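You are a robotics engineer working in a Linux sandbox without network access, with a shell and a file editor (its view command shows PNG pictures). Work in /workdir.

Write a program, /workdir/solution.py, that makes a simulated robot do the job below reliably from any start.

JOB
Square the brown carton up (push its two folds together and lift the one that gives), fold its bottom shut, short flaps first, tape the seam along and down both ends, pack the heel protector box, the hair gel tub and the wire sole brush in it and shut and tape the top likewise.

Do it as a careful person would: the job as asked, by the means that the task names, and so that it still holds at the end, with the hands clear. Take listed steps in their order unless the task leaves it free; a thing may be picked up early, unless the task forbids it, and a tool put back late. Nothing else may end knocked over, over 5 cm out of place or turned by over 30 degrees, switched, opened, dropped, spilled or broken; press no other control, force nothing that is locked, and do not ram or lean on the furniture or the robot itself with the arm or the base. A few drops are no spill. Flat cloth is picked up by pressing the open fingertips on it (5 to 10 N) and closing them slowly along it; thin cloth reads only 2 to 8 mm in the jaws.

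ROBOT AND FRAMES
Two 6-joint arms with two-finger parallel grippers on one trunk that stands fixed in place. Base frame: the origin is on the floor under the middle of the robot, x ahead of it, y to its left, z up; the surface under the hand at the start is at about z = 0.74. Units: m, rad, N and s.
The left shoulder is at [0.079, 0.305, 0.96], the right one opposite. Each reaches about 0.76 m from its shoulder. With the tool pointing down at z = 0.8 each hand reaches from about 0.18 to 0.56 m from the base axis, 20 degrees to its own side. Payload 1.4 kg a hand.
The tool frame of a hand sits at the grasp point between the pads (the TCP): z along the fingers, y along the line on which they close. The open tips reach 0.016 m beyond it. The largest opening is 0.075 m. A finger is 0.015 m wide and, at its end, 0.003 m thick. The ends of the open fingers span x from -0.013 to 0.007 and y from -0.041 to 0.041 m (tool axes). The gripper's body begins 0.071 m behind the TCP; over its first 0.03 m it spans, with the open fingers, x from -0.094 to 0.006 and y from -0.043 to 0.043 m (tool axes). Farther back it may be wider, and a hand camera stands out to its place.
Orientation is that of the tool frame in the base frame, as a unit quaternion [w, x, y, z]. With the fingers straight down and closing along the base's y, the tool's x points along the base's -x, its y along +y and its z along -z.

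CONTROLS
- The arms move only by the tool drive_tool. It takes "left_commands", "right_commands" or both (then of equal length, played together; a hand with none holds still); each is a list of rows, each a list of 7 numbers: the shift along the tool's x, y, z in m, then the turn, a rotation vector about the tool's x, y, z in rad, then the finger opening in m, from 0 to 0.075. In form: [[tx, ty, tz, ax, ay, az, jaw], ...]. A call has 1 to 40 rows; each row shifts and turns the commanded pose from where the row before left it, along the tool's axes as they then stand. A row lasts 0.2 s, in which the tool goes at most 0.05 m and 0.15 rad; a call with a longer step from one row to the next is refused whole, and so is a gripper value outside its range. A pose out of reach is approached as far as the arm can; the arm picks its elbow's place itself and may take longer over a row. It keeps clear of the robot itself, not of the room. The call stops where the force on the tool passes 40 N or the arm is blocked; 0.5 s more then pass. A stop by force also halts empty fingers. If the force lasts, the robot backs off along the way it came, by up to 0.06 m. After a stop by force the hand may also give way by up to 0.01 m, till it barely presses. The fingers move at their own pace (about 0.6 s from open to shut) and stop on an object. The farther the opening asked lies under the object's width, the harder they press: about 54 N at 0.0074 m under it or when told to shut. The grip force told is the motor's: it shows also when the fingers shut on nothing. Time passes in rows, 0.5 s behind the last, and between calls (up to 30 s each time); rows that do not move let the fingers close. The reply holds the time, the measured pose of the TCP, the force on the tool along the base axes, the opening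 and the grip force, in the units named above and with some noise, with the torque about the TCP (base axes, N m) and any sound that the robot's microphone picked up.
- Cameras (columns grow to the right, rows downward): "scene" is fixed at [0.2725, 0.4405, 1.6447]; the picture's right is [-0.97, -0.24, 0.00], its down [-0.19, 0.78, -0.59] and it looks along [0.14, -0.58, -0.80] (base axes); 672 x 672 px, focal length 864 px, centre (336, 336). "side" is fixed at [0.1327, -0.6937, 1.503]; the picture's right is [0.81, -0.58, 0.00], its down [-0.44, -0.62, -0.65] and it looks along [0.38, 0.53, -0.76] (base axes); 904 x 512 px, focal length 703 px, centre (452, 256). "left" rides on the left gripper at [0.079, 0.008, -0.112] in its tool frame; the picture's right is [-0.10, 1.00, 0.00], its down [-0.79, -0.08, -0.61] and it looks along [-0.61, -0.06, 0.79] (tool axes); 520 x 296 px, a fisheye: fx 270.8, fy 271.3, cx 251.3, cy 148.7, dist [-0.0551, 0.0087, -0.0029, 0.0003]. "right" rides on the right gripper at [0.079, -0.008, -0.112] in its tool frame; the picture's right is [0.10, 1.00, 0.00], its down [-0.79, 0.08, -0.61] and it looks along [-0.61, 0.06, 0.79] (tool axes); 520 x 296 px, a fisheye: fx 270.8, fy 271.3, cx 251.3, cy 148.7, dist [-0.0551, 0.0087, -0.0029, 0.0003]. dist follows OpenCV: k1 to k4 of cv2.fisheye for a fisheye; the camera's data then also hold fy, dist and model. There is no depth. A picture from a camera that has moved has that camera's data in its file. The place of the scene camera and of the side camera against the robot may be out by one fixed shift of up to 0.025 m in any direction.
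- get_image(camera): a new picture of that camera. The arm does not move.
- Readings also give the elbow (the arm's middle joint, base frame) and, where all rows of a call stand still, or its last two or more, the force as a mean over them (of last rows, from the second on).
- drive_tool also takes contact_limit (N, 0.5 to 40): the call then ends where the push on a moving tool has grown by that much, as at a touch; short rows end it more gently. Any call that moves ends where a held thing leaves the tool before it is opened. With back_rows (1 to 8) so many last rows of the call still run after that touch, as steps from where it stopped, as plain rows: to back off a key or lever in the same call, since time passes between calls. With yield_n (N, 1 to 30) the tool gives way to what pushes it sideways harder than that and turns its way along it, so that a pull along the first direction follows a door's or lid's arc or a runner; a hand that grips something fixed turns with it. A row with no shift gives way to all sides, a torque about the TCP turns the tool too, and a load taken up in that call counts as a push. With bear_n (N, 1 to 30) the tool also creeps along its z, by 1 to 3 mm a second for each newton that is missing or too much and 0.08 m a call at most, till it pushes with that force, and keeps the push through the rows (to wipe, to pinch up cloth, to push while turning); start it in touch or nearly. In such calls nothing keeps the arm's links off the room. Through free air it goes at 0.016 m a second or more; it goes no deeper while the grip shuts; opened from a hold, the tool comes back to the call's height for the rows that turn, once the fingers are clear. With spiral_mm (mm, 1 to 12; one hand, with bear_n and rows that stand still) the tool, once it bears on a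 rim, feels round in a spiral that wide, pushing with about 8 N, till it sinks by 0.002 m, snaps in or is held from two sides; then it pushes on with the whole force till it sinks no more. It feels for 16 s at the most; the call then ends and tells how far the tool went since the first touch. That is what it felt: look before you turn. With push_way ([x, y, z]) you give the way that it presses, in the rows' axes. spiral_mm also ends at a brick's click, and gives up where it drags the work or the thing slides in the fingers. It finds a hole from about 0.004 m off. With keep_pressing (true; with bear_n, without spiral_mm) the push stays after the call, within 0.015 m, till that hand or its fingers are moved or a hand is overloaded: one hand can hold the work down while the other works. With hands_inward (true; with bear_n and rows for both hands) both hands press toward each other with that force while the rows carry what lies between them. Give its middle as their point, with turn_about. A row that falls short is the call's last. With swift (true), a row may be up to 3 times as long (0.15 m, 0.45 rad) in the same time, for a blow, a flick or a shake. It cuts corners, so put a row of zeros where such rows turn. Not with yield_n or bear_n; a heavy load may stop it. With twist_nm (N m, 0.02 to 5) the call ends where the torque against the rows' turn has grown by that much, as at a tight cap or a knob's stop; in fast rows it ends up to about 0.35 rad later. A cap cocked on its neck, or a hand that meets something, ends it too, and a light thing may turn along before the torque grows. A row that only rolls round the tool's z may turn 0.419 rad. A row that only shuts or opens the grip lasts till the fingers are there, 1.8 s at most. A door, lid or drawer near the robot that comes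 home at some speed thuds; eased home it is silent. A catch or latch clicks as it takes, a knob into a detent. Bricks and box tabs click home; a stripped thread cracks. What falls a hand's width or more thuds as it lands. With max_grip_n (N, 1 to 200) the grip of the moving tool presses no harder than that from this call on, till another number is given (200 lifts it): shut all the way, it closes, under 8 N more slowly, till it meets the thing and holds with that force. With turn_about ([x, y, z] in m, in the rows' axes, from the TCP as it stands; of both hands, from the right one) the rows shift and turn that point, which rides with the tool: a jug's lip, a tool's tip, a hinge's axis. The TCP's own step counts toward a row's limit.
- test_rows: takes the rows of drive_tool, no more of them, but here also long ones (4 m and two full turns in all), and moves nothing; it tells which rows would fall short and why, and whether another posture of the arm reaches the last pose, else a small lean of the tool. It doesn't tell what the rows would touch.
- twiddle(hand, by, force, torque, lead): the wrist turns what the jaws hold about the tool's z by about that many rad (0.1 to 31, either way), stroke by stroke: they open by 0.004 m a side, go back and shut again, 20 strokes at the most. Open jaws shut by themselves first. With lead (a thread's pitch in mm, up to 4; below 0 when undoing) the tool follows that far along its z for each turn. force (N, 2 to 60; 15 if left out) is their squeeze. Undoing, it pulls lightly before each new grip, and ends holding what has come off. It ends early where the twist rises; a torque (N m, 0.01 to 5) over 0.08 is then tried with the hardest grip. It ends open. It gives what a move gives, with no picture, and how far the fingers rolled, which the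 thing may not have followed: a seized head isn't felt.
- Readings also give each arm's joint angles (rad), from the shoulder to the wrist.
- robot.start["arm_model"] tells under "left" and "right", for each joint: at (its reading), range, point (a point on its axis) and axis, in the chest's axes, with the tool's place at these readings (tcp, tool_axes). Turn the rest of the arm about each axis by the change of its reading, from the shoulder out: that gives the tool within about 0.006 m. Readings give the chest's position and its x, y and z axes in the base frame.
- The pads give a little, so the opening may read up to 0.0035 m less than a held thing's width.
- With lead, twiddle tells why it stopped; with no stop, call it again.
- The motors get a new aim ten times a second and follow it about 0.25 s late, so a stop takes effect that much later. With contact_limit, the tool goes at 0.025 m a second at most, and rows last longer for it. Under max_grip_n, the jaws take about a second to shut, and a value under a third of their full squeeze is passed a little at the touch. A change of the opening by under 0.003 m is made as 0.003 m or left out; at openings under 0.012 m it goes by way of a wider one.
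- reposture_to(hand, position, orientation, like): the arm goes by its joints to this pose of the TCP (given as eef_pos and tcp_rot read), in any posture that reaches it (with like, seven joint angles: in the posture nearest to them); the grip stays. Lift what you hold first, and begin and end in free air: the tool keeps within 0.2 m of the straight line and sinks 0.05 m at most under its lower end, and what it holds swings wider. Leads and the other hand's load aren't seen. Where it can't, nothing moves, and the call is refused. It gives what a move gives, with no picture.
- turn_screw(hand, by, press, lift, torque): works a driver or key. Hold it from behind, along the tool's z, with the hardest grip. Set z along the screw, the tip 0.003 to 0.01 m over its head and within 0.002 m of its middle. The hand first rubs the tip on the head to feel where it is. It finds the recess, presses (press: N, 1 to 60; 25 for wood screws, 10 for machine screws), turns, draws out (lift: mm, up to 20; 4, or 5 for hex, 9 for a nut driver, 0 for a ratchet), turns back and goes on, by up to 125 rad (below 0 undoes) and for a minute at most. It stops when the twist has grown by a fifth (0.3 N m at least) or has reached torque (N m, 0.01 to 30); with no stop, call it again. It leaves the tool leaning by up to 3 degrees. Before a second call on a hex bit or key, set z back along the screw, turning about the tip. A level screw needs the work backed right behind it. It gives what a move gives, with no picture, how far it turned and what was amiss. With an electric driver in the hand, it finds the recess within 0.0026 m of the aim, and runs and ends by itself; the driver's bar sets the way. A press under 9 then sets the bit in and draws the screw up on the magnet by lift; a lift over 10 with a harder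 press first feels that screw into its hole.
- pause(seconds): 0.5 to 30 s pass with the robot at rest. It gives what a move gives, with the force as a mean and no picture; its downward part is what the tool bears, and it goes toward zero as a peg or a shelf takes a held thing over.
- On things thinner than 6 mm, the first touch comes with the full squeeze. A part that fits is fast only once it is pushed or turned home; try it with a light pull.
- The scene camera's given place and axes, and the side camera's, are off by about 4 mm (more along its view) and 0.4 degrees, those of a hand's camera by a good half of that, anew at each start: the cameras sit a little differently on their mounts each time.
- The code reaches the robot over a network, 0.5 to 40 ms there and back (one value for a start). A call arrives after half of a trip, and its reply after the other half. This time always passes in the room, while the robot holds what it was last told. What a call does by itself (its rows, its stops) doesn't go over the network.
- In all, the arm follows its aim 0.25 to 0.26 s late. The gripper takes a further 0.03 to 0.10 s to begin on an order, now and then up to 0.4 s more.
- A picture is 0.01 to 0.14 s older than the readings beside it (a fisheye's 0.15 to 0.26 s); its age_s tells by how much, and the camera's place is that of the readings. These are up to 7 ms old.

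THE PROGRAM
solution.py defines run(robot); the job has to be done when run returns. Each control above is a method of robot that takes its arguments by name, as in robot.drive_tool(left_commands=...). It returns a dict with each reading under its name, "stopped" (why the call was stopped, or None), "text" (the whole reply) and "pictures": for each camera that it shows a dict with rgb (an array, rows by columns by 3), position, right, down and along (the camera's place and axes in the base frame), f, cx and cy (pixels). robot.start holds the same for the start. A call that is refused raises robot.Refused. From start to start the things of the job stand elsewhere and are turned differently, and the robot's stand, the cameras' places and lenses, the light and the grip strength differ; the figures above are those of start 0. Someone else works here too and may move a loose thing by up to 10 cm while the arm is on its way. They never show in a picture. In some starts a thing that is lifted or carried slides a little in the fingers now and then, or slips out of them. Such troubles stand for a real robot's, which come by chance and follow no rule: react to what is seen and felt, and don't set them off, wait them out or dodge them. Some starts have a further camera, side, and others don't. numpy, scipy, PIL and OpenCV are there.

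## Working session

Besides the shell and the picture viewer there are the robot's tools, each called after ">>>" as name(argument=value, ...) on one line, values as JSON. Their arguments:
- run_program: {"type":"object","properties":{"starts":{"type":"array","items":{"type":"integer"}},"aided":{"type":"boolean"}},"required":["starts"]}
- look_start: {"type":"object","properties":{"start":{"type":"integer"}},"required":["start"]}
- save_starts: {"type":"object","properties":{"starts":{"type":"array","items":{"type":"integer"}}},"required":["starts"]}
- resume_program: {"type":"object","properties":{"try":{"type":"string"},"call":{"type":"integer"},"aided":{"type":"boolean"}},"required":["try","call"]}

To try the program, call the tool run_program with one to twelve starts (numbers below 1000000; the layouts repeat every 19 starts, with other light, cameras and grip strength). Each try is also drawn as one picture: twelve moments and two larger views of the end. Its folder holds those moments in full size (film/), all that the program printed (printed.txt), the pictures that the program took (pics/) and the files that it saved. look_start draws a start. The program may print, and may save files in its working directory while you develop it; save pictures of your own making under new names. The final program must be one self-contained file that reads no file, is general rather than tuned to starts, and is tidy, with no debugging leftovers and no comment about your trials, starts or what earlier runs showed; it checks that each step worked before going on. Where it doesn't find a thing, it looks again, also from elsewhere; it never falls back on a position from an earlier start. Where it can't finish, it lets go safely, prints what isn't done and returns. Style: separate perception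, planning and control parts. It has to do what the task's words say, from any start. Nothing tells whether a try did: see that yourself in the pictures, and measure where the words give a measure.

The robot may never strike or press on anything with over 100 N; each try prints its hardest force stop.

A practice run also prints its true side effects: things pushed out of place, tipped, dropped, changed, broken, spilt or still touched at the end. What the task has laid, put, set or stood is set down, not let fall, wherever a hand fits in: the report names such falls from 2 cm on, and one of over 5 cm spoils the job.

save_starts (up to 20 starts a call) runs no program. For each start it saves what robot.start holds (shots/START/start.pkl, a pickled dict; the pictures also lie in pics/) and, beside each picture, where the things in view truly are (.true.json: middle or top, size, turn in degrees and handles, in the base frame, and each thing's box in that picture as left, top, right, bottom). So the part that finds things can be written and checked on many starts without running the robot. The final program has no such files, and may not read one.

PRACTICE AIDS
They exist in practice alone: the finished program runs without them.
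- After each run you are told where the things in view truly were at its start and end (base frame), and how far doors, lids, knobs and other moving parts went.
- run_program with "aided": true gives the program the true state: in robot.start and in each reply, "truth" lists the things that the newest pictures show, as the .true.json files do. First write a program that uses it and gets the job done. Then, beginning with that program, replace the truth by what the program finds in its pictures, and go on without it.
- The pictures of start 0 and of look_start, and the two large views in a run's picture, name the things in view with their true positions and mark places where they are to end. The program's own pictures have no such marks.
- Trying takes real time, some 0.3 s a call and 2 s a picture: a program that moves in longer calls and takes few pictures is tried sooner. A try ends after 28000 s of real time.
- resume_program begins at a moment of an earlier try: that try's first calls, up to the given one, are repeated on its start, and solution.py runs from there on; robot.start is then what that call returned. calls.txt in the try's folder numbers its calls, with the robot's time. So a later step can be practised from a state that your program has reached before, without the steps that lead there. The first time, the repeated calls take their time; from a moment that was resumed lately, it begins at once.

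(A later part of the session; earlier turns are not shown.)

```bash
cd /workdir && wc src/*.py && cat tools/mk.sh && cat exp/p1.py
```

```text
  170   856  6543 src/a_geom.py
   62   297  2779 src/b0_camera.py
  139   959  6633 src/b1_things.py
  146   968  7265 src/b8_space.py
  474  3850 26821 src/b9_plans.py
  212  1298 10607 src/c_control.py
  344  1376 15047 src/d_steps.py
  217   886 11775 src/dbg.py
 1764 10490 87470 total
#!/bin/bash
# usage: mk.sh exp/foo.py  -> builds an experiment as solution.py
cd /workdir
cat $(ls src/[a-d]_*.py src/[a-d][0-9]_*.py 2>/dev/null | sort) src/dbg.py "$@" > solution.py
python3 -m py_compile solution.py
def run(robot):
    j=get_job(robot); c=j.eye.look(j.carton.folded({}))
    try:
        j.park()
        for g in GOODS: j.pack(g); MARK()
        j.park(); j.eye.look(); MARK()
    except Trouble as e: print('TROUBLE',e)
```

```bash
cd /workdir && cat src/d_steps.py
```

```text
# =============================================================================
# The job, step by step
# =============================================================================

PARKS = {"left": pose((0.26, 0.44, 1.0), hand(0.5)), "right": pose((0.24, -0.55, 1.0), hand(-0.9))}
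SQUARING_YAW, TIPPING_YAW, TAPING_YAW = np.array([-100, -108, -56]) * DEG


def part(paths, first, last=None):
    return {arm: path[first:last] for arm, path in paths.items()}


class Job:
    def __init__(self, rig, eye):
        self.rig, self.eye = rig, eye
        self.left, self.right = rig.arms

    @property
    def carton(self):
        return self.eye.carton

    def solids(self):
        return [TABLE_TOP, *TRUNK, *self.eye.blocks(), *self.carton.panels().values()]

    def take(self, arm, path, jaw, name, balls, weight, heavy_at):
        """Grip a thing along the first half of a transfer and lift it."""
        rig = self.rig
        self.approach({arm: path}, jaw)
        rig.move(arm, path[1], speed=0.08)
        rig.settle(arm)
        rig.grip(arm, SHUT)
        hold = inverse(arm.pose) @ self.eye.lift(name)
        arm.carry(placed(hold, balls), weight, apply(hold, heavy_at))
        rig.move(arm, path[2], speed=0.08)
        DBG('took', name, arm.width, I(hold[:3, 3], 1000))
        return hold

    def put(self, arm, path, jaw, name, goal):
        """Set the held thing down along the second half of a transfer and leave it."""
        rig = self.rig
        rig.travel(arm, path[3][0], self.solids(), speed=0.18)
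        rig.settle(arm)
        rig.move(arm, path[4], speed=0.06)
        arm.carry()
        rig.move(arm, (path[4][0], -Z * 2), speed=0.06)
        rig.move(arm, path[4], jaw=jaw)
        rig.grip(arm, jaw)
        rig.move(arm, path[5], speed=0.1)
        self.eye.set_down(name, goal)

    def park(self, *arms):
        for arm in arms or self.rig.arms:
            self.rig.travel(arm, PARKS[arm.side], self.solids())

    def approach(self, paths, *jaws):
        """Bring the hands to the first stages of their paths."""
        for (arm, path), jaw in zip(paths.items(), jaws):
            if path is None:
                raise Trouble("the %s hand cannot get there" % arm.side)
            self.rig.travel(arm, path[0][0], self.solids(), jaw)
        for arm in paths:
            self.rig.settle(arm)

    # ----- the carton as a whole

    def carry(self, goals):
        """Take the carton by a flap to the first of these places that a hand can reach."""
        rig, blocks = self.rig, self.eye.blocks()
        plans = ((arm, goal, plan_carry(arm, self.carton, goal.frame, blocks, rig.other(arm).balls()))
                 for goal in goals for arm in rig.arms)
        arm, goal, path = next((plan for plan in plans if plan[2]), (None, None, None))
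        if path is None:
            raise Trouble("no hand can carry the carton on")
        DBG('carry', arm.side, cs(goal), arm.note)
        self.approach({arm: path}, PINCH_JAW)
        rig.move(arm, path[1], speed=0.06)
        rig.grip(arm, SHUT)
        rig.move(arm, path[2], speed=0.08, spin=0.4)
        rig.move(arm, *path[3:-2], speed=0.1, spin=0.5)
        rig.settle(arm)
        rig.move(arm, path[-2], speed=0.05)
        rig.grip(arm, PINCH_JAW)
        rig.move(arm, path[-1], speed=0.08)
        self.eye.look(goal)
        SHOW('free')

    def nudge(self, place):
        """Push the standing carton nearer to a place."""
        rig, blocks = self.rig, self.eye.blocks()
        plans = ((arm, push, plan_nudge(arm, self.carton, *push, blocks, rig.other(arm).balls()))
                 for push in pushes_toward(self.carton, *place) for arm in rig.arms)
        arm, push, path = next((plan for plan in plans if plan[2]), (None, None, None))
        if path is None:
            raise Trouble("no hand can push the carton on")
        DBG('nudge', arm.side, push, cs(pushed(self.carton, *push)))
        self.approach({arm: path}, SHUT)
        rig.move(arm, *path[1:], speed=0.05)
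        self.park(arm)
        self.eye.look(pushed(self.carton, *push))
        SHOW('nudged')

    def tip_over(self):
        """Lay the standing carton on its far side, or else push it to where that can be done."""
        rig, blocks = self.rig, self.eye.blocks()
        goals = [self.carton.moved(Carton.lying(x, y, yaw * DEG).flipped().frame)
                 for yaw in (-100, -90) for x in (0.42, 0.45) for y in (-0.22, -0.26)]
        plans = ((goal, plan_clasp(*rig.arms, self.carton, goal.frame, blocks)) for goal in goals)
        goal, paths = next((plan for plan in plans if plan[1]), (None, None))
        if paths is None:
            return self.nudge((0.46, -0.22, -70 * DEG))
        DBG('clasp', cs(goal), self.left.note, self.right.note)
        self.approach(paths, OPEN, OPEN)
        rig.follow(part(paths, 1, 3), speed=0.08)
        for i in range(3, 13):
            rig.follow(part(paths, i, i + 1), speed=0.06, spin=0.4)
            c=named_like(true_carton(things(rig.robot.get_image(camera='scene'))),CTX.get('R',self.carton.frame[:3,:3])); CTX['R']=c.frame[:3,:3]; DBG(round(math.acos(min(1,c.frame[2,2]))/DEG),round(c.frame[2,3]*1000),*[I(max((apply(inverse(c.frame),apply(a.pose,TIP+Y*s*OPEN/2)) for s in (1,-1)),key=lambda p:abs(p[0])),1000) for a in rig.arms])
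        rig.follow(part(paths, 13), speed=0.06)
        self.park()
        self.eye.look(goal)
        SHOW('free')

    def turn_over(self):
        for _ in range(4):
            self.tip_over()
            MARK()
            if self.carton.frame[2, 2] < 0.5:
                break
        self.eye.look(self.carton.flipped())
        self.carry([self.carton.standing(0.46, -0.22, -56 * DEG)])

    # ----- the flaps

    def work_in(self, arm, path, steady):
        """Fold a short flap along a path while the other hand keeps to its stage.

        Where the flap's corner jams on a long flap the hand eases off, and the sleeve then slips square.
        """
        rig = self.rig
        for before, stage in zip(path, path[1:]):
            way = unit(stage[0][:3, 3] - before[0][:3, 3])
            for _ in range(5):
                stopped = rig.creep({arm: [stage], rig.other(arm): [steady]}, most=13, tries=3, near=0.009)
                if not stopped and arm.lag @ way < 0.013:
                    break
                SHOW('jam')
                arm.trim = np.zeros(6)
                rig.move(arm, shifted(arm.aim, -arm.lag - unit(arm.lag + 1e-6 * Z) * 0.006), speed=0.08)
            else:
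                raise Trouble("a short flap jams")

    def pinch_crease(self, arm, path):
        rig = self.rig
        rig.creep({arm: path[8:10]}, most=12, near=0.008)
        SHOW('down')
        rig.grip(arm, 0.023)
        SHOW('pinched %.4f' % arm.width)
        rig.grip(arm, 0.052)
        arm.trim = np.zeros(6)
        rig.move(arm, path[10], speed=0.15)

    def crease_left_flap(self):
        """Bend the left flap so far over that it stays down, while the right hand keeps the sleeve square."""
        left, right, rig, blocks = self.left, self.right, self.rig, self.eye.blocks()
        brace = plan_brace(right, self.carton, blocks)
        self.approach({right: brace}, 0.03)
        rig.move(right, brace[1], speed=0.06)
        rig.settle(right)
        rig.grip(right, SHUT)
        rig.move(right, *brace[2:6], speed=0.06, spin=0.4)
        self.eye.look(self.carton.folded({RIGHT: BRACING}))
        SHOW('braced'); MARK()
        crease = plan_crease(left, self.carton, LEFT, blocks, *balls_along(right, brace[5:7], 0.004))
        DBG(left.note)
        self.approach({left: crease}, CREASE_JAW)
        rig.move(left, crease[1], speed=0.1)
        self.work_in(left, crease[1:8], brace[5])
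        right.trim = np.zeros(6)
        rig.move(right, brace[6], speed=0.08, spin=0.5)
        self.pinch_crease(left, crease)
        rig.move(right, brace[7], speed=0.08, spin=0.5)
        rig.grip(right, 0.03)
        rig.move(right, brace[8], speed=0.08)
        self.eye.look(self.carton.folded({LEFT: 82 * DEG, RIGHT: 15 * DEG}))
        SHOW('creased'); MARK()
        if self.carton.flaps[1][LEFT] < 0.9: raise Trouble('crease')

    def take_long_flap(self, side):
        left, rig = self.left, self.rig
        roll = plan_roll(left, self.carton, side, self.eye.blocks())
        self.approach({left: roll}, 0.036)
        rig.move(left, roll[1], speed=0.08)
        rig.grip(left, SHUT)
        if left.width < 0.0015:
            raise Trouble("the fingers missed a long flap")
        rig.move(left, roll[2])
        self.eye.look()
        SHOW('pinch'); MARK()
        return roll

    def roll_long_flap(self, side, roll):
        left, rig = self.left, self.rig
        left.trim = np.zeros(6)
        rig.move(left, *roll[3:8], roll[7], roll[7], *roll[8:10], speed=0.1, spin=0.5)
        rig.grip(left, 0.016)
        rig.move(left, roll[10], speed=0.08)
        self.eye.look(self.carton.folded({side: 40 * DEG}))
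        SHOW('let go')

    def fold_flaps(self):
        left, right, rig, blocks = self.left, self.right, self.rig, self.eye.blocks()
        roll = self.take_long_flap(NEAR)
        tuck = plan_tuck(right, self.carton, blocks, left.balls(), np.vstack(balls_along(left, roll[3:], 0.016)))
        DBG(right.note)
        self.approach({right: tuck}, SHUT)
        rig.move(right, tuck[1], speed=0.1)
        self.work_in(right, tuck[1:9], roll[2])
        SHOW('tucked')
        self.roll_long_flap(NEAR, roll)
        right.trim = np.zeros(6)
        rig.move(right, tuck[-1], speed=0.12)
        self.park(right)
        self.eye.look(self.carton.folded(SHORTS_IN))
        SHOW('trapped'); MARK()
        self.roll_long_flap(FAR, self.take_long_flap(FAR))

    def clamp(self):
        path = plan_clamp(self.left, self.carton, self.eye.blocks())
        self.approach({self.left: path}, OPEN)
        for stage, (_, jaw) in zip(path[1:], CLAMPING[1:]):
            self.rig.creep({self.left: [stage]}, most=22, jaws={self.left: [jaw]}, near=0.004)
        SHOW('clamp')
        if min(self.eye.look().flaps[1]) < 1.3: raise Trouble('clamp')

    # ----- the goods

    def plan_fetch(self, good):
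        space = around(self.eye.blocks(but=(good.name, "board")), self.carton, balls=self.left.balls(), floors=[self.eye.board])
        return plan_fetch(self.right, good, self.eye.frame(good.name), space)

    def relay(self, good):
        """Put a good down where the right hand can take it."""
        eye = self.eye
        self.park(self.right)
        plan = plan_relay(self.left, self.right, good, eye.frame(good.name), eye.board, eye.blocks(but=(good.name, "board")), self.carton)
        if not plan:
            raise Trouble("no hand can take the " + good.name)
        goal, path = plan
        self.take(self.left, path, good.jaw, good.name, good.balls, 0.5, np.zeros(3))
        self.put(self.left, path, good.jaw, good.name, goal)
        self.park(self.left)

    def pack(self, good):
        right, rig = self.right, self.rig
        if self.plan_fetch(good) is None:
            self.relay(good)
        self.take(right, self.plan_fetch(good), good.jaw, good.name, good.balls, 0.5, np.zeros(3))
        stow = plan_stow(right, self.carton, good)
        DBG(right.note)
        self.approach({right: stow}, None)
        for stage in stow[1:]:
            rig.creep({right: [stage]}, most=7, tries=2, near=0.003)
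            SHOW('in', ('scene', 'right')); GOOD(good)
        right.carry()
        rig.move(right, (stow[-1][0], -Z * 2))
        rig.grip(right, right.width + 0.014)
        right.trim = np.zeros(6)
        rig.move(right, *stow[-2::-1], speed=0.08)
        self.eye.look(); GOOD(good)
        SHOW('out')

    # ----- the tape

    def plan_gun(self, grips, start, goal):
        space = around(self.eye.blocks(but=("gun",)), self.carton, balls=self.left.balls())
        return plan_transfer(self.right, grips, start, goal, space, OPEN)

    def move_gun(self, goal):
        path = self.plan_gun(Gun.CARRYING, self.eye.gun, goal)
        self.take(self.right, path, OPEN, "gun", Gun.BALLS, Gun.WEIGHT, Gun.HEAVY_AT)
        self.put(self.right, path, OPEN, "gun", goal)

    def draw_gun(self, hold, moments):
        """Lead the roller through some moments. Returns the hold, corrected by where the last of them was felt."""
        right = self.right
        for stage in plan_taping(self.carton, hold, moments):
            self.rig.creep({right: [stage]}, most=10, tries=2, speed=0.05)
            ROLLER()
        if not right.push.any():
            return hold
        way = unit(right.push)
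        short = way * (way @ (apply(right.aim, right.point) - apply(right.pose, right.point)))
        return inverse(right.pose) @ shifted(right.pose @ hold, short)

    def tape(self):
        left, right, rig, rack = self.left, self.right, self.rig, self.eye.gun
        fetch = self.plan_gun(Gun.TAPING, rack, rack)
        hold = self.take(right, fetch, OPEN, "gun", Gun.BALLS, Gun.WEIGHT, Gun.HEAVY_AT)
        self.clamp()
        self.eye.look(self.carton.folded(dict.fromkeys(range(4), 90 * DEG)))
        right.point = apply(hold, Gun.ROLLER)
        self.approach({right: plan_taping(self.carton, hold, UP_AND_ON)}, None)
        MEM['tape'] = hold, rack, fetch
        MARK()
        self.lay_tape(hold)
        self.put(right, fetch, OPEN, "gun", rack)

    def lay_tape(self, hold):
        left, right, rig, u = self.left, self.right, self.rig, self.carton.frame[:3, 0]
        hold = inverse(right.pose) @ self.eye.see_held("gun", right.pose @ hold)
        right.point = apply(hold, Gun.ROLLER)
        self.draw_gun(hold, UP_AND_ON[1:])
        left.trim = np.zeros(6)
        rig.move(left, shifted(left.pose, Z * 0.03 - u * 0.03), shifted(left.pose, Z * 0.06 - u * 0.1), speed=0.1)
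        self.park(left)
        hold = self.draw_gun(hold, ALONG)
        right.point = apply(hold, Gun.ROLLER)
        self.draw_gun(hold, OVER)
        MEM['hold'] = hold; SHOW('over'); MARK()
        self.tape_down(hold)

    def tape_down(self, hold):
        left, right, rig = self.left, self.right, self.rig
        balls = np.vstack(balls_along(right, plan_taping(self.carton, hold, OVER[-1:] + DOWN + CUTTING[:-1]), Gun.HANDLE))
        steady = plan_steady(left, self.carton, self.eye.blocks(), balls)
        DBG(left.note)
        self.approach({left: steady}, SHUT)
        rig.creep({left: steady[1:]}, tries=2)
        hold = self.draw_gun(hold, DOWN)
        right.point = apply(hold, Gun.ROLLER)
        SHOW('down')
        for stage in plan_taping(self.carton, hold, CUTTING):
            rig.creep({right: [stage]}, tries=1, speed=0.05)
            ROLLER()
            if "snap" in rig.reply["text"]:
                break
        else:
            raise Trouble("the tape is not cut")
        right.trim = left.trim = np.zeros(6)
        rig.move(right, shifted(right.aim, -self.carton.frame[:3, 0] * 0.03), speed=0.06)
        rig.move(left, steady[0], speed=0.1)
        self.park(left)
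        SHOW('cut')
```

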